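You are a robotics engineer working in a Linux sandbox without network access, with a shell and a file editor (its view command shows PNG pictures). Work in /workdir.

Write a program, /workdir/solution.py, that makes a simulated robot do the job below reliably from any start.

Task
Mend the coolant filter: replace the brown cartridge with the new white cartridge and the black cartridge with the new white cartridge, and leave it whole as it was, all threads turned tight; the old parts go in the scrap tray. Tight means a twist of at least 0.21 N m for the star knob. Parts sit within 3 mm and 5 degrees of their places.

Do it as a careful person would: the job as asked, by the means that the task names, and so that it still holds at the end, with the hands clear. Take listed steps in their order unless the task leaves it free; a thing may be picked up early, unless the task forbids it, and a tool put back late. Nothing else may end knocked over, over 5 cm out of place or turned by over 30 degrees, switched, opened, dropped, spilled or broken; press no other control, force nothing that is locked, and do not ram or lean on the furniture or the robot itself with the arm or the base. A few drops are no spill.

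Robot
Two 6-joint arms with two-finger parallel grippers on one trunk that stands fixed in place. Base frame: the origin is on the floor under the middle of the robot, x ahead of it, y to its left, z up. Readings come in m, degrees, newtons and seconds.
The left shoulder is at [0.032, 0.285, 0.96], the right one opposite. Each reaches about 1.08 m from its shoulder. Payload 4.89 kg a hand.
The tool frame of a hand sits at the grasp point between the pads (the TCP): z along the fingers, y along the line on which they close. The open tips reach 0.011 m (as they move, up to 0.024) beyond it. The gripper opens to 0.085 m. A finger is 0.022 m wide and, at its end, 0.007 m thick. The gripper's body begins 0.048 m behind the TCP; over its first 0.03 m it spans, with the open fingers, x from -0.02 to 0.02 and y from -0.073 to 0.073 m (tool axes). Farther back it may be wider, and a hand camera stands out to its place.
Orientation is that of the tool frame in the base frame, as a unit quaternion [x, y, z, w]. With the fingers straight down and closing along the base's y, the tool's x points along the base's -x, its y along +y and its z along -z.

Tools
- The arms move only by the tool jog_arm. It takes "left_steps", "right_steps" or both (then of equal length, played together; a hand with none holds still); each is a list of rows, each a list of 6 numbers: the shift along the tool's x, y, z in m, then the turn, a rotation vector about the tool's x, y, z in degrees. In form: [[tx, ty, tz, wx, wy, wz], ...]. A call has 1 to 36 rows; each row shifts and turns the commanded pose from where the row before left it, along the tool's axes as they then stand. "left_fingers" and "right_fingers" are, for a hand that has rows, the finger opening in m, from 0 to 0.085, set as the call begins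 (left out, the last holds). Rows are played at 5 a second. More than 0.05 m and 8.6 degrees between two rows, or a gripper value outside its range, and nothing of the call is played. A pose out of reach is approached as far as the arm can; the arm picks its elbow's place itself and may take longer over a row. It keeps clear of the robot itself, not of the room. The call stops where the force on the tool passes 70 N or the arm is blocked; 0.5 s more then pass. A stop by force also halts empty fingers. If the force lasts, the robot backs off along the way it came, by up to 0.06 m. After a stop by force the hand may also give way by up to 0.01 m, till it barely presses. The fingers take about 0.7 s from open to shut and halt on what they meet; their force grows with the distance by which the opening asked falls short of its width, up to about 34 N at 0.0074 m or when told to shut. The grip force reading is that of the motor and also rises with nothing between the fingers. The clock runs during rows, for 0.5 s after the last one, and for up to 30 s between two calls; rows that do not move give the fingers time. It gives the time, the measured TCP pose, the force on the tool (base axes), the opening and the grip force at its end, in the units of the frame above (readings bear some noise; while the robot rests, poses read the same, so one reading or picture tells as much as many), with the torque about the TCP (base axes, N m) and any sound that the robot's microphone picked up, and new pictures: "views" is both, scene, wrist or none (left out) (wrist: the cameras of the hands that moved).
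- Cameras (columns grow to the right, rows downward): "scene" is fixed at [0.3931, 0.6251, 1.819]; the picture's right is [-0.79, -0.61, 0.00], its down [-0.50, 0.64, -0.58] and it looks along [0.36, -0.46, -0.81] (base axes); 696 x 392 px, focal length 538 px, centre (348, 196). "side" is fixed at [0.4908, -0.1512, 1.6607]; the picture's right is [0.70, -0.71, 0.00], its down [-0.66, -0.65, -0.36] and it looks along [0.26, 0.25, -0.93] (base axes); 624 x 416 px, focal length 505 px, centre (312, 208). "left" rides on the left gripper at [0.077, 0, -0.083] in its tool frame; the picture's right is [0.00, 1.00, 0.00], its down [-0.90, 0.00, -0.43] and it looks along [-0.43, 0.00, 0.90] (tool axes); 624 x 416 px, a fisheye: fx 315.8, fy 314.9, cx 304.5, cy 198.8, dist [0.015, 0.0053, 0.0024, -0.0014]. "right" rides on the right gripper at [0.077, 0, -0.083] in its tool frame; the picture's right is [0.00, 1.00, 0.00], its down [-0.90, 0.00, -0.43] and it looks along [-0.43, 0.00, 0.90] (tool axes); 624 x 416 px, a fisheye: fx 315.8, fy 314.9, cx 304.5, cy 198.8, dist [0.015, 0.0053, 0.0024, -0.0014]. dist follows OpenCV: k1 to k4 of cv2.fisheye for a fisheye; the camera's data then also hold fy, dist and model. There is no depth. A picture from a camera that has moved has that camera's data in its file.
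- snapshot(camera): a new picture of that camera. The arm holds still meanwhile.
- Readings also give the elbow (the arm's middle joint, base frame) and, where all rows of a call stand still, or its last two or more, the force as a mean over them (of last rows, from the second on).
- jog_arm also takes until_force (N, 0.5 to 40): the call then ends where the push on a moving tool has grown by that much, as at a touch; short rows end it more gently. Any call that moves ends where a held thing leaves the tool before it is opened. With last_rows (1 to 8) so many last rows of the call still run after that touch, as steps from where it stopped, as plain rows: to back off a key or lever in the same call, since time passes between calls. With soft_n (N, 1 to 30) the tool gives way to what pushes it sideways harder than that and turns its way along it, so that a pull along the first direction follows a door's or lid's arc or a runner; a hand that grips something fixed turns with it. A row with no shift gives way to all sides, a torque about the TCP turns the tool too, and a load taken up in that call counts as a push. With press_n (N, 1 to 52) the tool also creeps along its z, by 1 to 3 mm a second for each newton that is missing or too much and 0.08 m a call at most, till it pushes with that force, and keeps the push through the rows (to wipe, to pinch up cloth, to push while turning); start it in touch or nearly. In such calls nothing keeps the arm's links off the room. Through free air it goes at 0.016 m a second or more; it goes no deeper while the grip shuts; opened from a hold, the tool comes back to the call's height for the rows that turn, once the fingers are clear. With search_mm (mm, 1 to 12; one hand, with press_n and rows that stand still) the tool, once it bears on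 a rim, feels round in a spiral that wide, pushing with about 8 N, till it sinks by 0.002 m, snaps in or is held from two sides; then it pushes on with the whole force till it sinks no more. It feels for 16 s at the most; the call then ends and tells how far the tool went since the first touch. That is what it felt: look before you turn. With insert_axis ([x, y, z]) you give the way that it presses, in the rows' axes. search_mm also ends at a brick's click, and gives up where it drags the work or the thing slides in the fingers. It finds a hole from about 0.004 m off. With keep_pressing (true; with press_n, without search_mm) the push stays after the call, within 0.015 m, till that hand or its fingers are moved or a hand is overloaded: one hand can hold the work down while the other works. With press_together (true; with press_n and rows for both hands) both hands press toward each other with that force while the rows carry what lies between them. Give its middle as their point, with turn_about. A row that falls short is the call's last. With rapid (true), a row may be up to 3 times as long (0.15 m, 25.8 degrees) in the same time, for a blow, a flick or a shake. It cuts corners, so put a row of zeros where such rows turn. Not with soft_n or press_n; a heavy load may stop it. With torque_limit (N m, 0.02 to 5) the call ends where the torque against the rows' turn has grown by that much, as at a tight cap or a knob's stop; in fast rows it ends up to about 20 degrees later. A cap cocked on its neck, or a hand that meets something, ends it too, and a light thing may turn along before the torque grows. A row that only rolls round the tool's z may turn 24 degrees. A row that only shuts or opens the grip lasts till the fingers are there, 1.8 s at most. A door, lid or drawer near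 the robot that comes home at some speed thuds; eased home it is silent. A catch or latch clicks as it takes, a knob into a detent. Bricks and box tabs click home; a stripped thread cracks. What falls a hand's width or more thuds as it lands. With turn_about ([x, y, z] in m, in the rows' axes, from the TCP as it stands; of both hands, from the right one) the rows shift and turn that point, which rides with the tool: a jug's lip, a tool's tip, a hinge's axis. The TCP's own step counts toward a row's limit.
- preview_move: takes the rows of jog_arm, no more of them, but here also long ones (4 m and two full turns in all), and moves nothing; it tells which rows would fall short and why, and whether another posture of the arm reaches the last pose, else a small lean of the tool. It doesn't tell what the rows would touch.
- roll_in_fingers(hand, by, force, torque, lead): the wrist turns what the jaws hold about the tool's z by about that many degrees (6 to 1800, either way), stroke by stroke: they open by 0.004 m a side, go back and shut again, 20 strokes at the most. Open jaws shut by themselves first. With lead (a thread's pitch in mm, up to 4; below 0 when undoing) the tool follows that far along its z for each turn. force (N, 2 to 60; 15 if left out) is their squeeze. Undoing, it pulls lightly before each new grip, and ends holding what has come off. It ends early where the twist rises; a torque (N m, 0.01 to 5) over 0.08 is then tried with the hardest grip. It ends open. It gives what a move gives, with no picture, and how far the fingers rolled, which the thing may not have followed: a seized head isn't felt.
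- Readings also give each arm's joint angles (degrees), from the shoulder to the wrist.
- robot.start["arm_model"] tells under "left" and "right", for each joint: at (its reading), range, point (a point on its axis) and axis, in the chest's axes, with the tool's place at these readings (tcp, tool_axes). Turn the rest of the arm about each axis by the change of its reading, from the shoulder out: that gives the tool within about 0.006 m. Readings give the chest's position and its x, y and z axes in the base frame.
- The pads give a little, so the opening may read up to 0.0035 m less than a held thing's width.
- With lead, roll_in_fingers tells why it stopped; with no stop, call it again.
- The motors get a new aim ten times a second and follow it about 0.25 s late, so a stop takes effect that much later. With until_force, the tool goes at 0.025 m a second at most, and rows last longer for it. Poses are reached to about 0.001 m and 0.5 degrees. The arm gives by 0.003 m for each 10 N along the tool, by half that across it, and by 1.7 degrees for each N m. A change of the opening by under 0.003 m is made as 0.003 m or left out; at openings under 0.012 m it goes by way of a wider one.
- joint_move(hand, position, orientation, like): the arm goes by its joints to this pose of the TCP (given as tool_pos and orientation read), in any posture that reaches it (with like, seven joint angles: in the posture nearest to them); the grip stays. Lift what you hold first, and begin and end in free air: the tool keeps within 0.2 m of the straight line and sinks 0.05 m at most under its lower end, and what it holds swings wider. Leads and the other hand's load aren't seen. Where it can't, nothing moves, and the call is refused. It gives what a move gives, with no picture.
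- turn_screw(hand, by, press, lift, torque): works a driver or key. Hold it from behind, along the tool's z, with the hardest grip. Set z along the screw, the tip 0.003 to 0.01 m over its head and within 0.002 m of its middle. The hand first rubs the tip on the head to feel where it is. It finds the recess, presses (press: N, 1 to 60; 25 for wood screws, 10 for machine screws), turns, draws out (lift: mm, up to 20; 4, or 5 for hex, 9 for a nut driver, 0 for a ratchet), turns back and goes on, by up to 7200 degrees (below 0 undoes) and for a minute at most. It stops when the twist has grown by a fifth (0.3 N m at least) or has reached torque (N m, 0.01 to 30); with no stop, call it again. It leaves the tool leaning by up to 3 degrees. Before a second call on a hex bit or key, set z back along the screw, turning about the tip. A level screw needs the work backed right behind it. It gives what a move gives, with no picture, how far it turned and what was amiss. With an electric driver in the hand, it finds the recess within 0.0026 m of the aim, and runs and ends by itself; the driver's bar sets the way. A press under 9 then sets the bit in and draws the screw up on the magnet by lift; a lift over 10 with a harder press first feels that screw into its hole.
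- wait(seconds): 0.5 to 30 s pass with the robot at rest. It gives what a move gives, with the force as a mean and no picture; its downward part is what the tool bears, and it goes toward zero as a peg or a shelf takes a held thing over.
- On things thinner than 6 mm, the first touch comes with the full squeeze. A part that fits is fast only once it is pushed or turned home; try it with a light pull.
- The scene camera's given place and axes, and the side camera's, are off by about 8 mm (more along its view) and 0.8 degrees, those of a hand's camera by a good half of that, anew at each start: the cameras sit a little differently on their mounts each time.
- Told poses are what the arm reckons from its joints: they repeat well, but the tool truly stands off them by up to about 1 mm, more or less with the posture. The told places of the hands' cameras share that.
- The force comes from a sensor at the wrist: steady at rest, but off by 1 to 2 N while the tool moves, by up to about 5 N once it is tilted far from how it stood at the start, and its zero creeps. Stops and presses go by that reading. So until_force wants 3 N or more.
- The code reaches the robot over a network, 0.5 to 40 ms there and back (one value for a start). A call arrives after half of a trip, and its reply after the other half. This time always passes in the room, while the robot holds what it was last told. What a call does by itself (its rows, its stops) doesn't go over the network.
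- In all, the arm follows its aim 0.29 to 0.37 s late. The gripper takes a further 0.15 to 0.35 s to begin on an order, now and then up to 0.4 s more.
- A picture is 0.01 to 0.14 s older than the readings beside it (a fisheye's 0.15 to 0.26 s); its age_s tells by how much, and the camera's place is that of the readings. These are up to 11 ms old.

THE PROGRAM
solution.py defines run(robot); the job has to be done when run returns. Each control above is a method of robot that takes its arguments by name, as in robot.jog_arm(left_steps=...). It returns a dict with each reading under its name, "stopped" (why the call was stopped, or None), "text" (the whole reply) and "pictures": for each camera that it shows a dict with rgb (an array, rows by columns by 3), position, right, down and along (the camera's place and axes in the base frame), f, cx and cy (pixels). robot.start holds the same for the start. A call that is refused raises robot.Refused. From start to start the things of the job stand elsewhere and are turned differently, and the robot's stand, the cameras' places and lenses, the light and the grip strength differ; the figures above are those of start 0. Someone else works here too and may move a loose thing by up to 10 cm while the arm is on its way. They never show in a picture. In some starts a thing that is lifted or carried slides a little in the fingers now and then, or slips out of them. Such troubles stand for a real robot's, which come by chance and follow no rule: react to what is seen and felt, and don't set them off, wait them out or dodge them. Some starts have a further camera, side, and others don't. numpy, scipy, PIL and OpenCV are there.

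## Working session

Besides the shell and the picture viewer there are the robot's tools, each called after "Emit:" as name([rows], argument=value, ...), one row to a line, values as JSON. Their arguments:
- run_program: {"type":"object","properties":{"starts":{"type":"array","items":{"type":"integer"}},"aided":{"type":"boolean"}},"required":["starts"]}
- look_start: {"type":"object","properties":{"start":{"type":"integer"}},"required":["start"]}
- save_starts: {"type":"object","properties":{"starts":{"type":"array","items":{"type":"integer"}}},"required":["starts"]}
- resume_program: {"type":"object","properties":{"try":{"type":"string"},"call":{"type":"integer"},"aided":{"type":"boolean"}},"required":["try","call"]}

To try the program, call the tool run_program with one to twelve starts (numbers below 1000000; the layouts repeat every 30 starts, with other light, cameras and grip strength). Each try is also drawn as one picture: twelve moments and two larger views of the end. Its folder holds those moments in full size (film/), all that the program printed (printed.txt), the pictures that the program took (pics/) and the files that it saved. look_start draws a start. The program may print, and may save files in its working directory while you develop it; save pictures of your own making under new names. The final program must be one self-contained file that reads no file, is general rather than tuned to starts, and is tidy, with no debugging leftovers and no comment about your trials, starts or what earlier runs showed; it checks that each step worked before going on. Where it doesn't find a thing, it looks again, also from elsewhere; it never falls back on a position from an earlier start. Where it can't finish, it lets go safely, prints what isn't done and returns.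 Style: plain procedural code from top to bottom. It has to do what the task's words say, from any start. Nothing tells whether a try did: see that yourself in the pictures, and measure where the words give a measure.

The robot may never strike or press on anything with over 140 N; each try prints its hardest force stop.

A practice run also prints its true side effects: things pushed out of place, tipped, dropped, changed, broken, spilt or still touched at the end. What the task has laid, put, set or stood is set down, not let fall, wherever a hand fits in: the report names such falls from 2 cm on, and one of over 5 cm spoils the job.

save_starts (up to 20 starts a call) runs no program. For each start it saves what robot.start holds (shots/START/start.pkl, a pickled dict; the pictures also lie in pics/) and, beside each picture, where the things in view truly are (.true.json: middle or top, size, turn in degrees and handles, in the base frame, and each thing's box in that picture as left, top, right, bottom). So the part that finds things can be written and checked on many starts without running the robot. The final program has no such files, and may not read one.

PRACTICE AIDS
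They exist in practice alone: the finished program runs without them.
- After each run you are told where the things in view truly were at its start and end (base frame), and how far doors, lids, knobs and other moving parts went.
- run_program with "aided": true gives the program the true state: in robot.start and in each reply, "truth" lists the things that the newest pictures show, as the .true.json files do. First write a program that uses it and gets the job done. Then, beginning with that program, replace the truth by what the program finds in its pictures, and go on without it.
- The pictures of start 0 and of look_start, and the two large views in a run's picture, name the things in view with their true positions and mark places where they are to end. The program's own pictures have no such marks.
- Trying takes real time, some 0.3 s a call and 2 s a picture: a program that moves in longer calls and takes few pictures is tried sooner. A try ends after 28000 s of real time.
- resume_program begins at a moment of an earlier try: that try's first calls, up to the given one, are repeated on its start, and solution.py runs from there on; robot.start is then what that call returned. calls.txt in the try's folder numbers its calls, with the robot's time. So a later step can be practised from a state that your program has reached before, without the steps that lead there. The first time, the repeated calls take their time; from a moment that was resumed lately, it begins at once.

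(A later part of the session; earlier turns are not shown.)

```bash
cd /workdir && cat src/e_arms.py src/f_table.py src/g_look.py
```

```text
# ---------------------------------------------------------------- moving the arms

class Trouble(Exception):
    """The job cannot go on."""


link = {}
HANDS = ('left', 'right')
STILL = [0.0] * 6
FULL_STRETCH, FULL_ROLL, WRIST_RADIUS = 0.8145, 160, 0.075


def reading(hand, name):
    return link['reply'][f'{hand}_{name}']


def tool(hand):
    return frame(reading(hand, 'tool_pos'), Rotation.from_quat(reading(hand, 'orientation')).as_rotvec(degrees=True))


def posture(hand, poses):
    """For tool poses: the arm's stretch (m), the wrist's roll (degrees) and the normal of the arm's plane."""
    side, way = 1 if hand == 'left' else -1, poses[..., :3, 2]
    wrist = poses[..., :3, 3] - 0.242 * way - [0.06, 0.42 * side, 0.96]
    swing = np.arctan2(wrist[..., 1], wrist[..., 0]) + side * np.arcsin(0.134 / np.hypot(wrist[..., 0], wrist[..., 1]))
    normal = np.stack([-np.sin(swing), np.cos(swing), 0 * swing], -1)
    outward = unit(np.cross(way, normal))
    span = wrist - 0.1 * outward
    stretch = np.linalg.norm(np.cross(span, normal), axis=-1)
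    roll = np.arctan2(-np.sum(outward * poses[..., :3, 1], -1), -np.sum(outward * poses[..., :3, 0], -1))
    return stretch, np.degrees(roll), normal


def wrist_joints(hand, poses):
    """For tool poses, the middles of the wrist's three joints."""
    way, normal = poses[..., :3, 2], posture(hand, poses)[2]
    last = poses[..., :3, 3] - 0.242 * way
    second = last - 0.1 * unit(np.cross(way, normal))
    return np.stack([last, second, second + (0.127 if hand == 'left' else -0.127) * normal], -2)


def pointing(hand, place, way, roll):
    """The tool pose at a place, with the fingers pointing a given way and the wrist at a given roll."""
    pose = frame(place)
    pose[:3, 2] = unit(way)
    normal = posture(hand, pose)[2]
    pose[:3, 0] = unit(np.cross(normal, way))
    pose[:3, 1] = np.cross(pose[:3, 2], pose[:3, 0])
    return pose @ frame(turn=(0, 0, -roll))


def within_reach(hand, pose):
    """The pose, leaned outward about the TCP as far as the arm needs."""
    for _ in range(100):
        stretch, _, normal = posture(hand, pose)
        if stretch <= FULL_STRETCH:
            break
        pose = nudged(pose, np.r_[0, 0, 0, -normal / 2])
    return pose


def row_between(start, end):
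    step = np.linalg.inv(start) @ end
    return [*step[:3, 3].tolist(), *Rotation.from_matrix(step[:3, :3]).as_rotvec(degrees=True).tolist()]


def play(hand, rows, fingers=None, **options):
    """Play rows on one arm. Returns why they were stopped, or None."""
    if fingers is not None:
        options[f'{hand}_fingers'] = float(fingers)
    for first in range(0, len(rows), 36):
        link['reply'] = link['robot'].jog_arm(**{f'{hand}_steps': rows[first:first + 36]}, **options)
        if link['reply']['stopped']:
            break
    return link['reply']['stopped']


def line(hand, start, end, count):
    """Poses along a straight line that never roll the wrist across its stop."""
    first, last = posture(hand, np.array([start, end]))[1]
    blends = [(start + share * (end - start), first + share * (last - first)) for share in np.linspace(0, 1, count + 1)]
    return [pointing(hand, blend[:3, 3], blend[:3, 2], roll) for blend, roll in blends]


def move(hand, poses, pace=0.04, **options):
    """Go through poses in straight lines, at most pace (m) in a row. True if the hand is stopped or falls short."""
    rows, start = [], tool(hand)
    for end in poses:
        count = max(1, int(np.ceil(np.linalg.norm((end - start)[:3, 3]) / pace)))
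        while True:
            path = line(hand, start, end, count)
            leg = [row_between(a, b) for a, b in zip(path, path[1:])]
            turn = np.linalg.norm(np.array(leg)[:, 3:], axis=1).max()
            if turn < 8.4:
                break
            count = int(np.ceil(count * turn / 8.3))
        rows += leg + [STILL]
        start = end
    return bool(play(hand, rows[:-1], **options)) or gap(tool(hand), start) > 0.012


def shift(hand, offset, pace=0.03, **options):
    """Shift the tool by an offset in base axes, without turning it."""
    count = max(1, int(np.ceil(np.linalg.norm(offset) / pace)))
    return play(hand, [[*(offset @ tool(hand)[:3, :3] / count).tolist(), 0.0, 0.0, 0.0]] * count, **options)


def twist(hand, degrees, rise=0.0, pace=23.5, fingers=None, **options):
    """Roll the tool (anticlockwise from above is positive) while it rises; the fingers get time to move first."""
    count = max(1, int(np.ceil(abs(degrees) / pace)))
    rows = [[0.0, 0.0, -float(rise) / count, 0.0, 0.0, -float(degrees) / count]] * count
    return play(hand, rows if fingers is None else [STILL] * 4 + rows, fingers, **options)


def wrist_roll(hand):
    return posture(hand, tool(hand))[1]


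def set_fingers(hand, opening):
    play(hand, [STILL], fingers=opening)


def pull(hand):
    """How hard the resting tool is being held down (N)."""
    link['reply'] = link['robot'].wait(seconds=0.5)
    return -reading(hand, 'mean force')[2]


# ---------------------------------------------------------------- what stands where on the table

FIXTURES = ('housing', 'tray', 'stand')
KNOBS, WHITES = ('first knob', 'second knob'), ('first white cartridge', 'second white cartridge')
SHAPES = {'housing': HOUSING, 'tray': TRAY, 'stand': STAND, 'lid': LID, 'brown cartridge': BROWN, 'black cartridge': BLACK,
          **dict.fromkeys(KNOBS, KNOB), **dict.fromkeys(WHITES, WHITE)}
RIDERS = {'housing': {'lid': LID_SEAT}, 'stand': dict(zip(WHITES, SOCKETS))}
ALL_TURNS = turned(range(0, 360, 15))
CELL, MAP_ORIGIN, MAP_SIZE = 0.0025, np.array([0.35, -0.65]), (360, 520)
MAP_POINTS = np.dstack([*(np.indices(MAP_SIZE) * CELL + MAP_ORIGIN[:, None, None]), np.full(MAP_SIZE, TABLE)])
where = {}
kept_clear = []
bare = np.zeros(MAP_SIZE, bool)


def others(*names):
    return [(SHAPES[name], pose) for name, pose in where.items() if name not in names]


def middle(name):
    return apply(where[name], middle_of(SHAPES[name]))


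def cells(points):
    index = np.clip(np.rint((points[..., :2] - MAP_ORIGIN) / CELL), 0, np.array(MAP_SIZE) - 1).astype(np.int32)
    return index[..., 0], index[..., 1]


def height_map(things, margin=0.0):
    """The height of the things' tops over each cell of the table, widened by a margin."""
    heights = np.full(MAP_SIZE, TABLE, np.float32)
    for shape, pose in things:
        for solid in shape:
            points, layer = apply(pose, corners(solid)), np.zeros_like(heights)
            hull = cv2.convexHull(np.c_[cells(points)[::-1]])
            if solid.wall:
                cv2.polylines(layer, [hull], True, float(points[:, 2].max()))
            else:
                cv2.fillConvexPoly(layer, hull, float(points[:, 2].max()))
            heights = np.maximum(heights, layer)
    return cv2.dilate(heights, cv2.getStructuringElement(cv2.MORPH_ELLIPSE, (2 * round(margin / CELL) + 1,) * 2))


def sunk(heights, poses, points):
    """For each pose, how far the points that it carries reach under the height map."""
    points = apply(poses, points)
    return (heights[cells(points)] - points[..., 2]).max(-1)


def wrist_sunk(heights, hand, poses):
    """For each tool pose, how far the wrist reaches under a height map that is widened by the wrist's girth."""
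    joints = wrist_joints(hand, poses)
    return (np.maximum(heights[cells(joints)], TABLE + 0.03) + WRIST_RADIUS - joints[..., 2]).max(-1)


def stances(name, tilts, step):
    """Orientations of a thing at the given tilts, toward all sides; of those that look alike, only one."""
    period = {KNOB: 60, WHITE: 1, BROWN: 1, BLACK: 1}.get(SHAPES[name], 180)
    first = heading(where.get(name, np.eye(4))) - period // 2
    found = []
    for angle in tilts:
        level = angle in (0, 180)
        for side in range(0, period if level else 360, step):
            for spin in range(0, 1 if level else period, 30):
                found.append(frame(turn=(first + side) * UP) @ frame(turn=(0, angle, 0)) @ frame(turn=spin * UP))
    return np.array(found)


def laid_out(name, turns, centre, radius, spacing, things=(), flat=False):
    """Each orientation at each grid point round a centre, let down onto the things; if flat, onto what is under its middle."""
    steps = np.arange(-(radius // spacing), radius // spacing + 1) * spacing
    grid = np.stack(np.meshgrid(steps, steps), -1).reshape(-1, 2)
    grid = grid[np.linalg.norm(grid, axis=1) <= radius] + centre[:2]
    poses = np.tile(np.float32(turns), (len(grid), 1, 1, 1))
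    poses[..., :3, 3] = np.c_[grid, np.zeros(len(grid))][:, None] - (turns[:, :3, :3] @ middle_of(SHAPES[name]))
    poses = poses.reshape(-1, 4, 4)
    heights, points = height_map(things), hull_of(SHAPES[name]).astype(np.float32)
    if flat:
        lowest = apply(turns, points)[..., 2].min(1)
        poses[:, 2, 3] = (heights[cells(grid)][:, None] - lowest).ravel()
        return poses
    for first in range(0, len(poses), 20000):
        poses[first:first + 20000, 2, 3] += sunk(heights, poses[first:first + 20000], points)
    return poses


def note_bare_table(view):
    """Mark the cells that a picture shows as bare or as covered; those hidden or in shadow stay as they were."""
    shown = view['clear'].copy()
    for shape, pose in others():
        for solid in shape:
            cv2.fillConvexPoly(shown, cv2.convexHull(project(view, apply(pose, corners(solid))).astype(np.int32)), 0)
    colour = cv2.GaussianBlur(view['colour'], (0, 0), 1.5)
    light = colour.mean(2)
    steep = np.hypot(*np.gradient(light)) / (light + 0.1)
    grey = np.ptp(colour, axis=2) < 0.15 * light
    plain = grey & (steep < 0.014) & (light > 0.55)
    shadow = cv2.dilate(np.uint8(grey & (steep < 0.03) & (light < 0.7) & ~plain), np.ones((3, 3)))
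    shown = cv2.erode(shown, np.ones((15, 15))) * (1 - shadow)
    pixels = project(view, MAP_POINTS)
    rays = unit(camera_of(view)[:3, 3] - MAP_POINTS)
    known = (sample(shown, pixels) > 0.9) & (rays[..., 2] > 0.5)
    bare[known] = sample(cv2.erode(plain.astype(np.float32), np.ones((3, 3))), pixels)[known] > 0.9


def known_table():
    """The cells that are known to be table: under the things, or seen bare in one piece with their surroundings."""
    under, around = (height_map(others(), margin) > TABLE + 0.001 for margin in (0.012, 0.03))
    plain = cv2.morphologyEx(np.uint8(bare), cv2.MORPH_OPEN, np.ones((5, 5)))
    _, patches = cv2.connectedComponents(plain, connectivity=4)
    contact = np.bincount(patches[around], minlength=patches.max() + 1)
    return cv2.morphologyEx(np.uint8(under | (patches > 0) & (contact[patches] > 100)), cv2.MORPH_CLOSE, np.ones((7, 7)))


def front_edge():
    """The map's row at the table's front edge: the last before the fixtures that is not bare for much of its length."""
    columns = slice(*sorted(cells(middle(name))[1] for name in ('tray', 'stand')))
    free = height_map(others(), 0.012)[:, columns] < TABLE + 0.001
    marked = cv2.dilate(np.uint8(~bare), np.ones((3, 1)))[:, columns] * free
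    first = min(cells(apply(where[name], hull_of(SHAPES[name])))[0].min() for name in FIXTURES)
    return np.flatnonzero((marked.sum(1) > 0.5 * free.sum(1))[:first]).max(initial=0)


def backdrop():
    """A height map that takes all wide unknown ground behind the housing for a board that leans away, as the leaflet does."""
    behind = MAP_POINTS[..., 0] > (where['housing'][0, 3] + 0.1 if 'housing' in where else np.inf)
    unknown = cv2.morphologyEx(np.uint8(behind & (known_table() == 0)), cv2.MORPH_OPEN, np.ones((25, 25)))
    return TABLE + np.minimum(1.4 * CELL * cv2.distanceTransform(unknown, cv2.DIST_L2, 5), 0.27)


def obstacles(name, margin):
    """The height map of all but the named thing."""
    return np.maximum(height_map(others(name), margin), backdrop())


def free_places(name, turns):
    """Poses for a part on the bare table, with their costs. Near is good, as is room; what can roll keeps back."""
    table, edge = known_table(), front_edge()
    table[:edge] = 0
    table[(MAP_POINTS[..., 1] - middle('tray')[1]) * (middle('stand') - middle('tray'))[1] < 0] = 0
    empty = np.uint8(height_map(others(name) + kept_clear) < TABLE + 0.001)
    poses = laid_out(name, turns, middle(name), 0.45, 0.02)
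    footprint = cells(apply(poses, hull_of(SHAPES[name])))
    rim_room, room = (cv2.distanceTransform(area, cv2.DIST_L2, 5)[footprint].min(1) * CELL for area in (table, empty))
    way, back = np.linalg.norm((poses - where[name])[:, :2, 3], axis=1), (footprint[0].min(1) - edge) * CELL
    cost = way - 3 * np.minimum(rim_room, 0.05) - 5 * np.minimum(room, 0.04)
    if name != 'lid':
        cost -= 1.2 * np.minimum(back, 0.17)
    usable = (rim_room > 0.012) & (room > 0.018)
    return poses[usable].astype(float), 30 * cost[usable]


def rides_on(name, base):
    """Whether a part is in or over the housing, the tray or the stand."""
    offset = apply(np.linalg.inv(where[base]), middle(name))
    return (np.abs(offset[:2]) < [SHAPES[base][0].half_x, SHAPES[base][0].half_y]).all()


def relocate(name, pose):
    """Take note of a thing's pose. A fixture stands flat on the table, and takes along what rides on it."""
    if name in FIXTURES:
        pose = frame((*pose[:2, 3], TABLE), heading(pose) * UP)
        for part in [part for part in where if part not in FIXTURES and name in where and rides_on(part, name)]:
            where[part] = pose @ np.linalg.inv(where[name]) @ where[part]
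    where[name] = pose


def sits_at(name, seat, base='housing', slack=0.002):
    """Whether a part is believed to be on a seat of a fixture, or by at most some slack above it."""
    offset = np.linalg.inv(where[base] @ seat) @ where[name]
    askew = abs((heading(offset) + 90) % 180 - 90) if name == 'lid' else 0
    return np.hypot(*offset[:2, 3]) < 0.003 and -0.005 < offset[2, 3] < slack and max(tilt(offset), askew) < 4


def buried(name, pose):
    """Whether a pose would put a part deep into the table, the backdrop or another thing."""
    points, centre = apply(pose, hull_of(SHAPES[name])), apply(pose, middle_of(SHAPES[name]))
    for other in where.keys() - {name}:
        local = apply(np.linalg.inv(where[other]), points)
        depth = -distance_to(SHAPES[other], local)
        for hollow in {'housing': BORES, 'stand': SOCKETS}.get(other, ()):
            depth = np.where(np.linalg.norm(local[:, :2] - hollow[:2, 3], axis=1) < 0.025, hollow[2, 3] - local[:, 2], depth)
        if depth.max() > 0.008 or (other not in FIXTURES and np.linalg.norm(middle(other) - centre) < 0.016):
            return True
    return points[:, 2].min() < TABLE - 0.008 or backdrop()[cells(centre)] > centre[2] + 0.045


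def stands_on_table(name):
    """Whether a part stands upright on the table; the lid may also lie on its back."""
    level = tilt(where[name]) < 5 or (name == 'lid' and tilt(where[name]) > 175)
    return level and middle(name)[2] < TABLE + middle_of(SHAPES[name])[2] + 0.004


# ---------------------------------------------------------------- going about and looking

SURVEY = [(0.78, 0.18), (0.78, -0.18), (0.62, 0.1), (0.62, -0.15), (0.86, 0.28), (0.86, -0.28), (0.72, 0.42), (0.88, 0.05)]
RESTING = (0.003, 0.003, 0.001, 0, 0, 6)
ANYHOW = (0.003, 0.003, 0.004, 8, 8, 8)
SURE, LIKELY = 0.42, 0.3
out_at_work, just_found = set(), set()


@lru_cache(None)
def hand_points(opening, closed):
    """Points on the lower faces of the hand, in the tool frame, as it shuts from one opening to another."""
    inner, tip = opening / 2, fingertip(closed)
    levels = [(0.011, inner, inner + 0.007, tip), (0.011, inner, inner + 0.014, tip - 0.02),
              (0.018, inner, inner + 0.028, tip - 0.04), (0.02, 0.0, 0.073, -0.048), (0.04, 0.0, 0.06, -0.078),
              (0.05, 0.0, 0.05, -0.16)]
    points = [(x, side * y, z) for half, near, far, z in levels for side in (-1, 1)
              for x in np.linspace(-half, half, 4) for y in np.linspace(near, far, 2 + int((far - near) / 0.02))]
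    return np.array(points + [(x, y, -0.07) for x in (0.055, 0.08, 0.105) for y in (-0.025, 0, 0.025)])


def travel(hand, goal, load=None, **options):
    """Go to a pose, rising as far as the hand and its load need to pass over the things. True if it gets there."""
    for other in out_at_work - {hand}:
        withdraw(other)
    out_at_work.add(hand)
    start, opening = tool(hand), max(round(reading(hand, 'gripper_width'), 3), options.get('fingers', 0))
    points = hand_points(min(opening, 0.085), 0.0)
    if load:
        points = np.r_[points, apply(np.linalg.inv(start) @ where[load], hull_of(SHAPES[load]))]
    path = np.array(line(hand, start, goal, 40))
    rise = np.maximum(sunk(obstacles(load, 0.008), path, points) + 0.014, wrist_sunk(obstacles(load, 0.06), hand, path))
    level = np.max(path[:, 2, 3] + rise)
    corners_of_way = [lifted(pose, level - pose[2, 3]) for pose in (start, goal) if pose[2, 3] < level - 0.002]
    way = [within_reach(hand, pose) for pose in (*corners_of_way, goal)]
    short = move(hand, way, 0.025 if load else 0.042, **options)
    if load:
        where[load] = tool(hand) @ np.linalg.inv(start) @ where[load]
    return not short


def withdraw(hand):
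    """Lift a hand and take it out of the other's way."""
    now = tool(hand)
    aside = pointing(hand, (0.45, 0.5 if hand == 'left' else -0.5, 1.04), -UP, 0)
    move(hand, [within_reach(hand, lifted(now, max(0.0, 0.94 - now[2, 3]))), aside], 0.042)
    out_at_work.discard(hand)


def nearer_hand(place):
    return 'left' if place[1] > 0 else 'right'


def look(hand):
    """A view from where the hand stands."""
    play(hand, [STILL], views='wrist')
    view = make_view(hand, link['reply']['pictures'][hand], tool(hand), reading(hand, 'gripper_width'))
    note_bare_table(view)
    return view


def look_at(hand, place, height, roll=0.0, load=None, back=0.0):
    """A view with the TCP over a place, at a height above the floor; back brings the camera more nearly over the place."""
    goal = pointing(hand, (*place[:2], height), -UP, roll) @ frame((-back, 0, 0))
    rise = max(sunk(obstacles(load, 0.008), goal, hand_points(0.085, 0.0)) + 0.014, 0.0)
    travel(hand, lifted(goal, rise), load, **({} if load else {'fingers': 0.085}))
    return look(hand)


def as_it_stands(name):
    """The shape to fit for a thing, with the large parts that still sit on it, and the things that may hide it."""
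    riders = {part: seat for part, seat in RIDERS.get(name, {}).items() if part not in where or sits_at(part, seat, name)}
    return sum((mounted(SHAPES[part], seat) for part, seat in riders.items()), SHAPES[name]), others(name, *riders)


def best_fit(name, poses, views, freedom):
    """The best fit of a thing from the given poses that is possible, with its quality."""
    shape, blockers = as_it_stands(name)
    fits = [fit for fit in search(shape, poses, views, freedom, blockers) if name in FIXTURES or not buried(name, fit[1])]
    return fits[0] if fits else (0.0, poses[0])


def confirm(name, views):
    """Correct a resting thing's pose from pictures, also if it has been pushed aside. False if it is not seen."""
    (shape, blockers), before = as_it_stands(name), where[name]
    pose = refine(shape, before, views, RESTING, blockers)
    rating = quality(shape, pose, views, blockers)
    if rating < SURE and tilt(before) < 3:
        poses = laid_out(name, stances(name, [0], 10), before[:3, 3], 0.13, 0.004)
        poses[:, 2, 3] = before[2, 3]
        found = best_fit(name, poses, views, RESTING)
        if found[0] > (rating if gap(found[1], before) < 0.008 else max(SURE, rating + 0.1)):
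            rating, pose = found
    if rating > LIKELY:
        relocate(name, pose)
    return rating > LIKELY


def survey(names, load=None, hand=None):
    """Find fixtures, looking from one place after another."""
    missing = list(names)
    for place in SURVEY:
        view = look_at(hand or nearer_hand(place), place, 1.03, load=load)
        for name in list(missing):
            poses = laid_out(name, stances(name, [0], 10), np.array(place), 0.36, 0.008)
            rating, pose = best_fit(name, poses, [view], (0.005, 0.005, 0.004, 0, 0, 5))
            if rating > SURE:
                relocate(name, pose)
                missing.remove(name)
        if not missing:
            return
    raise Trouble(f'the {" and the ".join(missing)} cannot be found')


def fit_mount(hand, views):
    """The housing's pose, fitted together with the camera's mount. Each picture is first fitted alone, for a start."""
    mount[hand] = np.eye(4)
    poses = laid_out('housing', stances('housing', [0], 5), middle('housing'), 0.04, 0.004)
    alone = [best_fit('housing', poses, [view], (0.003, 0.003, 0.005, 0, 0, 3))[1] for view in views]
    effects = np.concatenate([np.c_[np.eye(3, 2), -view['camera'][:3, :3]] for view in views])
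    x, y, *offset = np.linalg.lstsq(effects, np.concatenate([pose[:3, 3] - TABLE * UP for pose in alone]))[0]
    mount[hand] = frame(offset)
    shape, blockers = as_it_stands('housing')
    pose = frame((x, y, TABLE), heading(alone[1]) * UP)
    return refine(shape, pose, views, (0.01, 0.01, 0, 0, 0, 3), blockers, (8, 8, 5, 3, 2, 2), calibrate=True)


def calibrate(hand):
    """Fit a camera's mount to the housing as seen with the wrist at three rolls. Returns the views."""
    for skew in (0, 20, -20):
        views = [look_at(hand, where['housing'][:3, 3] + offset, height, roll + skew)
                 for offset, height, roll in ((-0.05, 1.0, -110), (0.0, 0.93, 0), (0.0, 0.93, 110))]
        pose, (shape, blockers) = fit_mount(hand, views), as_it_stands('housing')
        if min(quality(shape, pose, [view], blockers) for view in views) > LIKELY:
            relocate('housing', pose)
            return views
        mount[hand] = np.eye(4)
        survey(['housing'])
    raise Trouble(f'the {hand} camera does not show the housing clearly')


def seats_for(name):
    """The poses in which a part can sit on the housing or in the stand."""
    if name in KNOBS:
        return [where['housing'] @ lifted(seat, height) @ turn for seat in KNOB_SEATS for height in (0, 0.003, THREAD_LENGTH)
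                for turn in turned(range(0, 60, 12))]
    if name == 'lid':
        return [where['housing'] @ LID_SEAT]
    return [where['housing'] @ bore for bore in BORES] + [where['stand'] @ socket for socket in SOCKETS]


def locate(name, views, place, radius, spacing, step, enough=1.0):
    """The best fit of a lost part near a place: on a seat, else resting flat, unless it clearly leans on something."""
    shape, things = SHAPES[name], others()
    seated = [refine(shape, seat, views, RESTING, things) for seat in seats_for(name)
              if np.linalg.norm(seat[:2, 3] - place[:2]) < radius + 0.02]
    fits = [max([(0.0, np.eye(4))] + [(quality(shape, pose, views, things), pose) for pose in seated
                                       if not buried(name, pose)], key=lambda fit: fit[0])]
    resting = stances(name, (0, 73, 90, 180) if name in KNOBS else (0, 90, 180), step)
    fits.append(best_fit(name, laid_out(name, resting, place, radius, spacing, things, flat=True), views, RESTING))
    if fits[1][0] < enough:
        leaning = stances(name, (12, 30, 50, 70, 90, 110, 135, 160), step)
        fits.append(best_fit(name, laid_out(name, leaning, place, radius, 1.6 * spacing, things), views, ANYHOW))
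    return fits[np.argmax([rating * favour for (rating, _), favour in zip(fits, (1.4, 1.28, 1))])]


def inspect(name, place):
    """The best fit of a lost part at a place, looked at closely from three sides."""
    top = height_map(others(), 0.08)[cells(place)]
    views = [look_at(nearer_hand(place), place, max(top + 0.05, place[2] + 0.09), roll, back=0.03) for roll in (-90, 0, 90)]
    return locate(name, views, place, 0.03, 0.003, 10)


def find(name):
    """Search for a part that is not where it was believed to be: near there first, then all over the table."""
    last, best = middle(name), (LIKELY, None)
    lengthwise = where.pop(name)[:3, 0]
    for place in [last, *sorted(SURVEY, key=lambda place: np.linalg.norm(place - last[:2]))]:
        views = [look_at(nearer_hand(place), place, 0.98, roll) for roll in (90, 0, -90)]
        for base in FIXTURES:
            if np.linalg.norm(middle(base)[:2] - place[:2]) < 0.2:
                confirm(base, views)
        rating, pose = locate(name, views, np.array(place), 0.2, 0.005, 20, enough=0.5)
        if rating > LIKELY:
            best = max(best, inspect(name, apply(pose, middle_of(SHAPES[name]))), key=lambda fit: fit[0])
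        if best[0] > SURE:
            break
    if best[1] is None:
        raise Trouble(f'the {name} cannot be found')
    where[name] = max(best[1] @ turned((0, 180)), key=lambda pose: pose[:3, 0] @ lengthwise)
    just_found.add(name)


def see_again(name, hand):
    """Look at a part from where the hand is, and search for it if it is gone. True if it has stayed in its place."""
    before, view, trusted = where[name], look(hand), name in just_found
    just_found.discard(name)
    for base in FIXTURES:
        if rides_on(name, base):
            confirm(base, [view])
    if not confirm(name, [view]) and not trusted:
        find(name)
        return False
    return about_the_same(where[name], before)


def is_seated(name, seat, hand):
    """Look whether a part has come to sit on its seat of the housing, and where it is if not."""
    for roll in (None, 0):
        view = look(hand) if roll is None else look_at(hand, middle(name), 0.93, roll)
        confirm('housing', [view])
        pose = refine(SHAPES[name], where[name], [view], (0.001, 0.001, 0.003, 1, 1, 4), others(name))
        if quality(SHAPES[name], pose, [view], others(name)) > LIKELY:
            where[name] = pose
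            if sits_at(name, seat):
                return True
    find(name)
    return sits_at(name, seat)
```

```bash
cd /workdir && cat src/h_handle.py src/i_job.py
```

```text
# ---------------------------------------------------------------- choosing a grip

# A way to hold a part: the height on its axis, its width there, how far the tips go past that point, the opening
# to come with, the turns of the hand about the part's axis, its leans away from that axis (degrees), a cost, and how
# far along the part's x the place of the grip lies.
Grip = namedtuple('Grip', 'height width depth opening turns leans cost x', defaults=[0.0, 0.0])
# A grip as taken, with the tool's pose in the part's frame.
Hold = namedtuple('Hold', 'hand grip pose')
# Where a part may go: poses on a fixture (or in the base frame) with their costs, the grips and the lean of the hand
# that will do there, how far above and beside the goal the part is held while the hand takes aim, and which hands.
Target = namedtuple('Target', 'base poses costs grips most_lean above beside hands', defaults=[0.0, HANDS])

SLIGHT = (0, 2, -2, 5, -5, 10, -10, 15, -15)
STEM = Grip(0.073, 0.016, 0.007, 0.04, range(0, 360, 15), (*SLIGHT, 20, -20, 25, -25, 30, -30))
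BODY = Grip(0.042, 0.042, 0.014, 0.062, range(0, 360, 15), range(50, 311, 10))
SQUARE = Grip(0.025, 0.0277, 0.008, 0.046, range(0, 360, 60), (0,))
FLATS = SQUARE._replace(leans=(*SLIGHT, *range(20, 341, 10)))
LOBES = Grip(0.025, 0.031, 0.009, 0.05, range(30, 360, 60), range(30, 331, 10))
NECK = Grip(0.005, 0.016, 0.008, 0.032, range(0, 360, 30), range(90, 271, 10), 1.0)
FOOT = Grip(0.006, 0.042, 0.006, 0.056, range(0, 360, 15), range(130, 231, 10), 2.0)
BOSSES = [Grip(0.018, 0.034, 0.006, 0.048, (60, 90, 120, 240, 270, 300), SLIGHT, 6.0, x) for x in (-0.032, 0.032)]
PLATE = Grip(0.005, 0.058, 0.0035, 0.078, (0, 180), (*SLIGHT, 25, -25, 35, -35))
UNDERSIDE = PLATE._replace(depth=0.008, leans=range(150, 211, 10))
GIVING = [PLATE._replace(depth=0.018, turns=[turn], leans=[225], x=x) for turn, x in ((0, 0.025), (180, -0.025))]
TAKING = [PLATE._replace(depth=0.0055, turns=[turn], leans=[45], x=x) for turn, x in ((0, 0.025), (180, -0.025))]

SIDE_ON = (70, 80, 90, 100, 260, 270, 280, 290)
CRAMPED = {grip: [grip._replace(height=height, opening=grip.width + 0.01, leans=SIDE_ON, cost=4.0) for height in heights]
           for grip, heights in ((FLATS, (0.025, 0.019, 0.014)), (LOBES, (0.025, 0.019, 0.014)), (STEM, (0.078,)),
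                                 (BODY, (0.015, 0.032, 0.05)))}
OFF_CENTRE = [grip._replace(depth=0.0035, opening=0.07, cost=8.0, x=x)
              for grip in (PLATE, UNDERSIDE) for x in (-0.04, 0.0, 0.04)]
GRIPS = {KNOB: (FLATS, LOBES, NECK, *CRAMPED[FLATS], *CRAMPED[LOBES]), LID: (PLATE, UNDERSIDE, *BOSSES, *OFF_CENTRE),
         **dict.fromkeys((WHITE, BROWN, BLACK), (STEM, BODY, FOOT, *CRAMPED[STEM], *CRAMPED[BODY]))}
DRAW_OUT = {KNOB: 0.0, LID: 0.012, WHITE: 0.07, BROWN: 0.07, BLACK: 0.07}
unreached = []


def grasps(name, grip):
    """The tool poses of a grip in the part's frame; a leaning hand grips less deep, so that its tips stay clear."""
    found = []
    for turn in grip.turns:
        for lean in grip.leans:
            pose = frame((grip.x, 0, grip.height), turn * UP) @ frame(turn=(0, 180 + lean, 0))
            depth = grip.depth - 0.011 * np.sin(np.radians(tilt(where[name] @ pose)))
            found.append(pose @ frame((depth - fingertip(grip.width)) * UP))
    return np.array(found)


def strain(name, hand, grip, poses, heights, most_lean, costs=0.0):
    """Costs of tool poses, with how awkward they are added; infinite where they are out of reach or have no room."""
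    stretch, roll, normal = posture(hand, lifted(poses, DRAW_OUT[SHAPES[name]]))
    lean = 180 - tilt(poses)
    sideways = np.abs(np.sum(normal * poses[:, :3, 2], 1))
    fine = (stretch < FULL_STRETCH + 0.015) & (np.abs(roll) < FULL_ROLL) & (lean < most_lean) & (sideways < 0.75)
    reach = 3 * stretch + 30 * np.maximum(stretch - 0.79, 0) + 200 * np.maximum(stretch - FULL_STRETCH, 0)
    fine &= wrist_sunk(heights[2], hand, poses) < 0
    for failed in [pose for other, pose in unreached if other == hand]:
        reach += 20 * (np.linalg.norm((poses - failed)[:, :3, 2:], axis=1) < [0.3, 0.08]).all(1)
    costs = np.where(fine, costs + lean / 6 + (roll / 100) ** 2 + reach, np.inf)
    crowding, shortlist = np.full(len(poses), np.inf), np.argsort(costs)[:min(fine.sum(), 800)]
    touch, graze = (sunk(height, poses[shortlist], hand_points(grip.opening, grip.width)) for height in heights[:2])
    crowding[shortlist] = np.where(touch < 0.003, 500 * np.clip(graze, 0, 0.02), np.inf)
    return costs + crowding


def plan(name, target, hold=None):
    """The easiest hold and goal for a part, or None. With a hold given, only the goal is chosen."""
    goals = where[target.base] @ target.poses if target.base else target.poses
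    heights, best, choice = [obstacles(name, margin) for margin in (0.0, 0.004, 0.06)], np.inf, None
    for hand, grip in [hold[:2]] if hold else [(hand, grip) for hand in target.hands for grip in target.grips]:
        poses = hold.pose[None] if hold else grasps(name, grip)
        taking = np.zeros(1) if hold else strain(name, hand, grip, where[name] @ poses, heights, 52, grip.cost)
        for k in np.argsort(taking):
            if taking[k] + np.min(target.costs, initial=np.inf) >= best:
                break
            ends, start = goals @ poses[k], where[name] @ poses[k]
            turning = np.abs(posture(hand, ends)[1] - posture(hand, start)[1]) / 100
            total = strain(name, hand, grip, ends, heights, target.most_lean, taking[k] + target.costs + turning)
            if total.min() < best:
                best, choice = total.min(), (Hold(hand, grip, poses[k]), goals[np.argmin(total)])
    return choice


def tipped_turns(name, angle):
    """The part, tipped from how it lies till it has the given tilt, and turned to all sides."""
    spin = np.degrees(np.arctan2(where[name][2, 1], -where[name][2, 0]))
    return ALL_TURNS @ frame(turn=(0, angle, 0)) @ frame(turn=spin * UP)


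def table_target(name, turns):
    return Target(None, *free_places(name, turns), GRIPS[SHAPES[name]], 65, 0.02)


def way_to_table(name, angle, hold, onward):
    """A hold and a target for laying a part down at a tilt, such that the next grip can right it or bring it onward."""
    target, now = table_target(name, tipped_turns(name, angle)), where[name]
    for _ in range(12):
        choice = plan(name, target, hold)
        if not choice:
            break
        where[name] = goal = choice[1]
        following = table_target(name, tipped_turns(name, angle - 90)) if angle and name != 'lid' else onward
        good = following is None or plan(name, following)
        where[name] = now
        if good:
            return choice[0], target
        alike = np.linalg.norm(target.poses[:, :3, 2:] - goal[:3, 2:], axis=1) < [0.7, 0.07]
        target = target._replace(costs=np.where(alike.all(1), np.inf, target.costs))
    return None


# ---------------------------------------------------------------- picking and placing

SLIDES = np.array([frame((x / 1000, 0, z / 1000), (0, swing, 0))
                   for x in np.arange(-9, 10, 1.5) for z in np.arange(-3, 16, 1.5) for swing in range(-12, 13, 4)])


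def holding(hold):
    return abs(reading(hold.hand, 'gripper_width') - hold.grip.width) < 0.005


def track(name, hold):
    where[name] = tool(hold.hand) @ np.linalg.inv(hold.pose)


def lower(hand, depth, force=4):
    """Go down by a depth, the last stretch slowly, but stop at a touch. True if there is one."""
    down = -UP @ tool(hand)[:3, :3]
    fast = int(max(depth - 0.014, 0) / 0.005)
    steps = [0.005] * fast + [(depth - 0.005 * fast) / 11] * 11
    return bool(play(hand, [[*(step * down).tolist(), 0.0, 0.0, 0.0] for step in steps], until_force=force))


def line_up(hand, goal, point=(0, 0, 0)):
    """Bring the tool to a pose, and one of its points to within a fraction of a millimetre of where that has it."""
    reachable, point = within_reach(hand, goal), np.array(point)
    stopped = move(hand, [nudged(reachable, np.r_[apply(goal, point) - apply(reachable, point), 0, 0, 0])], 0.02)
    for _ in range(4):
        miss = (apply(goal, point) - apply(tool(hand), point)) * [1, 1, 0]
        if stopped or np.linalg.norm(miss) < 0.0004:
            break
        stopped = shift(hand, miss)


def let_go(hold):
    set_fingers(hold.hand, hold.grip.opening)
    move(hold.hand, [within_reach(hold.hand, lifted(tool(hold.hand), 0.035))], 0.02)


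def lift_clear(name, hold, height):
    """Draw a held part straight up, gently. False if it is held back or lost."""
    stopped = move(hold.hand, [within_reach(hold.hand, lifted(tool(hold.hand), height))], 0.005, until_force=11)
    track(name, hold)
    return not stopped and holding(hold)


def take(name, hold):
    """Close a hand on a part. True if it holds it."""
    hand = hold.hand
    if not travel(hand, lifted(where[name] @ hold.pose, 0.045), fingers=hold.grip.opening):
        unreached.append((hand, where[name] @ hold.pose))
        return False
    if not see_again(name, hand):
        return False
    goal = where[name] @ hold.pose
    line_up(hand, lifted(goal, 0.025))
    if not move(hand, [within_reach(hand, goal)], 0.005, until_force=6):
        set_fingers(hand, 0.0)
        if holding(hold):
            return True
    let_go(hold)
    find(name)
    return False


def pick_up(name, hold):
    """Take a part and lift it off what it rests on. True if it comes along."""
    if not take(name, hold):
        return False
    height = 0.014 + DRAW_OUT[SHAPES[name]] * rides_on(name, 'housing')
    if lift_clear(name, hold, height):
        return True
    if holding(hold):
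        lower(hold.hand, height)
    let_go(hold)
    find(name)
    return False


def grip_as_seen(name, hold, view):
    """The hold, corrected for how the picture shows the part to have slid or swung between the pads."""
    shape, now = SHAPES[name], tool(hold.hand)
    believed, poses = now @ np.linalg.inv(hold.pose), now @ SLIDES @ np.linalg.inv(hold.pose)
    likely = poses[best_distinct(poses, rough_score(shape, poses, [view], 1.0), 8, 0.003)]
    seeds = [believed, lifted(believed, -0.005), lifted(believed, -0.01), *likely]
    fits = [refine(shape, seed, [view], (0.001, 0.001, 0.002, 1.0, 1.0, 1.0)) for seed in seeds]
    ratings = [quality(shape, pose, [view]) - 5 * gap(pose, believed) for pose in fits]
    ratings[0] += 0.05
    where[name] = fits[np.argmax(ratings)] if max(ratings) > 0.2 else believed
    return hold._replace(pose=np.linalg.inv(where[name]) @ now)


def carry(name, hold, target):
    """Carry a part to near its goal and aim afresh from there. Returns the hold and the goal, or None if it is let go."""
    hand, base = hold.hand, target.base
    for attempt in range(4):
        choice = plan(name, target, hold)
        if not choice:
            break
        goal = choice[1]
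        beside = frame((0, np.copysign(target.beside, -goal[0, 1]), 0))
        arrived = travel(hand, lifted(goal @ beside @ hold.pose, target.above), name)
        if not holding(hold):
            break
        if not arrived:
            unreached.append((hand, goal @ hold.pose))
            continue
        view = look(hand)
        hold = grip_as_seen(name, hold, view)
        if not base:
            return hold, goal
        before = where[base]
        lost = not confirm(base, [view]) and attempt == 0
        track(name, hold)
        if lost:
            survey([base], name, hand)
            track(name, hold)
        elif about_the_same(where[base], before):
            return hold, where[base] @ np.linalg.inv(before) @ goal
    if holding(hold):
        put_on_table(name, hold)
    else:
        print(f'The {name} has slipped out of the fingers.')
        let_go(hold)
        find(name)
    return None


def set_down(name, hold, goal):
    """Lower a part onto its goal, let go, and look how it rests. If it does not bear there, it goes elsewhere."""
    hand, home = hold.hand, goal @ hold.pose
    height = max(tool(hand)[2, 3] - home[2, 3], 0.012)
    line_up(hand, lifted(home, height))
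    touched = lower(hand, height + 0.014)
    early = tool(hand)[2, 3] > home[2, 3] + 0.012 and len(kept_clear) < 4
    if (early or not touched) and holding(hold) and lift_clear(name, hold, 0.03):
        kept_clear.append((SHAPES[name], goal))
        put_on_table(name, hold)
        return
    let_go(hold)
    where[name] = goal
    see_again(name, hand)


def put_on_table(name, hold=None, onward=None):
    """Put a part on a free place of the table, as near to upright as one grip can bring it."""
    angles = (0, 180) if name == 'lid' else (0, 90, 180)
    hold_and_target = next(filter(None, (way_to_table(name, angle, hold, onward) for angle in angles)), None)
    if not hold_and_target:
        raise Trouble(f'there is no way to take the {name} to a free place')
    if hold or pick_up(name, hold_and_target[0]):
        aim = carry(name, *hold_and_target)
        if aim:
            set_down(name, *aim)


def fetch(name, target):
    """Take a part and carry it to near a goal. Returns the hold and the goal, or None if it takes another go."""
    choice = plan(name, target)
    if not choice:
        put_on_table(name, onward=target)
    elif pick_up(name, choice[0]):
        return carry(name, choice[0], target)
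    return None


def hand_over(name, given, taken):
    """Pass a held part to the other hand. Returns the hold that has it then."""
    grasp, back = where[name] @ taken.pose, frame((0, 0, -0.09))
    out_at_work.discard(given.hand)
    travel(taken.hand, grasp @ back, fingers=0.085)
    out_at_work.add(given.hand)
    if not move(taken.hand, [grasp], 0.005, until_force=6):
        set_fingers(taken.hand, 0.0)
    keeper, other = (taken, given) if holding(taken) else (given, taken)
    set_fingers(other.hand, 0.085)
    move(other.hand, [tool(other.hand) @ back], 0.015)
    return keeper


def turn_lid_over():
    """Right the lid: one hand holds it up on end, the other takes it by its top side and lays it down."""
    meetings = []
    for hand, side in zip(HANDS, (90, -90)):
        on_end = frame((middle('housing')[0] - 0.06, 0.0, 0.98), (side, 0, 0)) @ turned((90, -90))
        meetings.append(Target(None, on_end, 0.0, GIVING, 50, 0.0, hands=[hand]))
    aim = fetch('lid', next((target for target in meetings if plan('lid', target)), meetings[0]))
    if aim:
        given, grip = aim[0], TAKING[int(where['lid'][2, 0] < 0)]
        taken = Hold(HANDS[given.hand == 'left'], grip, grasps('lid', grip)[0])
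        put_on_table('lid', hand_over('lid', given, taken))


def insert(hold, goal, depth):
    """Lower a part by a depth into or onto its seat, feeling round for the way in if it catches. True if it is in."""
    hand, home = hold.hand, goal @ hold.pose
    line_up(hand, lifted(home, depth + 0.006), np.linalg.inv(hold.pose)[:3, 3])
    touched = lower(hand, depth + 0.014, 6)
    if tool(hand)[2, 3] > home[2, 3] + 0.003 and holding(hold):
        play(hand, [STILL] * 3, press_n=6, search_mm=3, insert_axis=(-UP @ tool(hand)[:3, :3]).tolist())
        touched = lower(hand, max(tool(hand)[2, 3] - home[2, 3], 0) + 0.008)
    return touched and holding(hold) and tool(hand)[2, 3] < home[2, 3] + depth / 2


def fit_to_turn(hold):
    """Whether a knob is still held on the wrist's axis, and deep enough."""
    knob = np.linalg.inv(hold.pose)
    return abs(knob[0, 3]) < 0.0025 and knob[2, 3] < 0.045 and tilt(knob) > 177


def bring_home(name, target, depth):
    """Fetch a part and lower it onto its seat, aiming anew where it will not go in. Returns the hold, or None."""
    aim = fetch(name, target)
    for _ in range(3):
        if not aim or (name in KNOBS and not fit_to_turn(aim[0])):
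            break
        hold, goal = aim
        if insert(hold, goal, depth):
            where[name] = goal
            return hold
        lift_clear(name, hold, 0.012)
        aim = carry(name, hold, target)
    if aim:
        put_on_table(name, aim[0])
    return None


# ---------------------------------------------------------------- turning the knobs

TRIES = 10
STROKE_END, TIGHT = 150, 0.42


def on_stud(name):
    return any(sits_at(name, seat, slack=0.012) for seat in KNOB_SEATS)


def stroke(hand, end, pace, **options):
    """Shut on a knob and turn it till the wrist has the given roll, following the thread."""
    degrees = end - wrist_roll(hand)
    return twist(hand, degrees, PITCH * degrees / 360, pace, 0.0, **options)


def back_stroke(hand, end, rise=0.0):
    """Open, and roll by whole lobes of the knob toward the given roll."""
    twist(hand, np.trunc((end - wrist_roll(hand)) / 60) * 60, rise, fingers=SQUARE.opening)


def run_up(name, hold):
    """Turn a gripped knob till a light pull finds it free, and lift it off. True if it is off and still held."""
    hand = hold.hand
    for _ in range(16):
        idle = pull(hand)
        stroke(hand, STROKE_END, 23.5)
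        shift(hand, 0.0035 * UP)
        fast = pull(hand) > idle + 2.5
        shift(hand, -0.0035 * UP)
        if not fast and holding(hold):
            if lift_clear(name, hold, 0.012):
                return True
            lower(hand, 0.008)
        if not holding(hold):
            break
        back_stroke(hand, -FULL_ROLL)
    return False


def tighten(hand):
    """Turn a knob on in small steps while the wrist feels it resist. True once it is tight."""
    for step in range(25):
        twist(hand, -3)
        felt = reading(hand, 'ft_torque')[2]
        if felt >= TIGHT or wrist_roll(hand) < -FULL_ROLL or (step > 2 and felt < 0.08):
            break
    return felt >= TIGHT


def run_down(name, hold):
    """Screw a held knob from the start of its thread down onto the lid. True once it is tight."""
    hand = hold.hand
    level, lowest = tool(hand)[2, 3], (where[name] @ hold.pose)[2, 3] - THREAD_LENGTH + 0.001
    for _ in range(14):
        roll = wrist_roll(hand)
        if stroke(hand, -STROKE_END, 12, torque_limit=0.15) and holding(hold) and tighten(hand):
            return True
        if not holding(hold):
            break
        level += PITCH * (wrist_roll(hand) - roll) / 360
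        back_stroke(hand, FULL_ROLL, max(level, lowest) - tool(hand)[2, 3])
    return False


# ---------------------------------------------------------------- the steps of the job

def take_stock():
    """Find the housing, the tray and the stand, and what is on them."""
    survey(FIXTURES)
    where['lid'] = where['housing'] @ LID_SEAT
    where.update({name: where['housing'] @ seat for name, seat in zip(KNOBS, KNOB_SEATS)})
    where.update({name: where['stand'] @ socket for name, socket in zip(WHITES, SOCKETS)})
    for hand, name in ('right', 'tray'), ('left', 'stand'):
        confirm(name, calibrate(hand))


def take_off(name):
    """Stand the lid or a knob on the table; a knob on a stud is unscrewed first."""
    for _ in range(TRIES):
        if name in KNOBS and on_stud(name):
            hand, poses = nearer_hand(middle(name)), grasps(name, SQUARE)
            hold = Hold(hand, SQUARE, poses[np.argmin(np.abs(posture(hand, where[name] @ poses)[1] + 120))])
            if not take(name, hold):
                continue
            if run_up(name, hold):
                put_on_table(name, hold)
            else:
                let_go(hold)
                find(name)
        else:
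            put_on_table(name)
        if stands_on_table(name):
            return
    raise Trouble(f'the {name} cannot be taken off')


def open_housing():
    """Take off the knobs, leaving the best place on the table for the lid, and then the lid."""
    choice = plan('lid', table_target('lid', ALL_TURNS))
    kept_clear[:] = [(LID, choice[1])] if choice else []
    for knob in KNOBS:
        take_off(knob)
    kept_clear.clear()
    take_off('lid')


def tell_old_cartridges():
    """The bores that hold the brown cartridge and the black one, told by their colours."""
    for roll in (0, 60, -60):
        views = [look_at(nearer_hand(middle('housing')), middle('housing'), 0.93, roll)]
        if not confirm('housing', views):
            survey(['housing'])
            continue
        brown, black = ([quality(shape, where['housing'] @ bore, views, others()) for bore in BORES] for shape in (BROWN, BLACK))
        first = int(np.argmax(brown))
        if min(brown[first], black[1 - first]) > 0.15:
            where['brown cartridge'], where['black cartridge'] = (where['housing'] @ BORES[k] for k in (first, 1 - first))
            return BORES[first], BORES[1 - first]
    raise Trouble('the old cartridges are not seen in the housing')


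def tray_target(name):
    """Places to stand on the tray's floor: room to the walls and to the other cartridge is good, the middle is not."""
    floor = np.uint8(height_map(others(name)) < TABLE + TRAY_FLOOR + 0.001)
    goals = lifted(laid_out(name, np.eye(4)[None], middle('tray'), 0.07, 0.005), TRAY_FLOOR)
    places = goals[:, :2, 3]
    room = cv2.distanceTransform(floor, cv2.DIST_L2, 5)[cells(places)] * CELL - SHAPES[name][0].corner
    costs = (10 * np.linalg.norm(places - middle(name)[:2], axis=1) - 400 * np.minimum(room, 0.018)
             - 40 * np.linalg.norm(places - middle('tray')[:2], axis=1))
    chosen = [k for k in best_distinct(goals, -costs, 24, 0.012) if room[k] > 0.008]
    goals = (np.linalg.inv(where['tray']) @ goals[chosen, None] @ ALL_TURNS).reshape(-1, 4, 4)
    return Target('tray', goals, np.repeat(costs[chosen], len(ALL_TURNS)), GRIPS[SHAPES[name]], 55, 0.04)


def in_tray(name):
    return rides_on(name, 'tray') and middle(name)[2] < TABLE + 0.052


def scrap(name):
    """Set an old cartridge down in the tray. One that has slipped in there is set down anew if a hand can get at it."""
    for _ in range(TRIES):
        target = tray_target(name)
        if in_tray(name) and not (plan(name, target) or way_to_table(name, 0, None, target)):
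            return
        aim = fetch(name, target)
        if aim:
            set_down(name, *aim)
            if in_tray(name):
                return
    if not in_tray(name):
        raise Trouble(f'the {name} is not in the tray')


def fit(name, seat, target, depth):
    """Put a cartridge into its bore or the lid onto its studs."""
    for _ in range(TRIES):
        if name == 'lid' and tilt(where[name]) > 135:
            turn_lid_over()
            continue
        hold = bring_home(name, target, depth)
        if hold:
            let_go(hold)
            is_seated(name, seat, hold.hand)
        if sits_at(name, seat):
            return
    raise Trouble(f'the {name} is not in its place')


def replace(old, new, bore):
    scrap(old)
    fit(new, bore, Target('housing', bore @ ALL_TURNS, 0.0, (STEM,), 35, BORE_DEPTH + 0.015), BORE_DEPTH)


def put_lid_back():
    target = Target('housing', LID_SEAT[None], 0.0, (PLATE,), 20, STUD_HEIGHT + 0.015, 0.09)
    fit('lid', LID_SEAT, target, STUD_HEIGHT)


def screw_on(name, seat):
    """Set a knob on its stud, run it down and tighten it; one that does not come tight on its seat is started anew."""
    target = Target('housing', lifted(seat, THREAD_LENGTH) @ ALL_TURNS, 0.0, (SQUARE,), 3, 0.022)
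    for _ in range(TRIES):
        if on_stud(name):
            take_off(name)
        hold = bring_home(name, target, 0.007)
        if hold:
            tight = run_down(name, hold)
            track(name, hold)
            where[name] = frame((where['housing'] @ seat)[:3, 3], heading(where[name]) * UP)
            let_go(hold)
            if is_seated(name, seat, hold.hand) and tight:
                return
    raise Trouble(f'the {name} is not tight on its stud')


def clear_hands():
    """Set down whatever is still held, and take both hands away."""
    for hand in sorted(HANDS, key=lambda hand: hand not in out_at_work):
        width = reading(hand, 'gripper_width')
        if width > 0.005 and reading(hand, 'gripper_force') > 5:
            lower(hand, tool(hand)[2, 3] - TABLE - 0.02)
            set_fingers(hand, min(width + 0.02, 0.085))
        withdraw(hand)


def run(robot):
    link.update(robot=robot, reply=robot.start)
    for memory in (where, kept_clear, out_at_work, just_found, unreached):
        memory.clear()
    bare.fill(False)
    mount.update(left=np.eye(4), right=np.eye(4))
    to_do = ['open the housing', 'replace the brown cartridge', 'replace the black cartridge', 'put the lid back',
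             'tighten the first knob', 'tighten the second knob']
    try:
        take_stock()
        open_housing()
        bores = tell_old_cartridges()
        to_do.pop(0)
        for old, new, bore in zip(('brown cartridge', 'black cartridge'), WHITES, bores):
            replace(old, new, bore)
            to_do.pop(0)
        put_lid_back()
        to_do.pop(0)
        for knob, seat in zip(KNOBS, KNOB_SEATS):
            screw_on(knob, seat)
            to_do.pop(0)
        print('The filter is mended.')
    except (Trouble, robot.Refused) as trouble:
        print(f'Stopped: {trouble}. Not done: {", ".join(to_do)}.')
    clear_hands()
```

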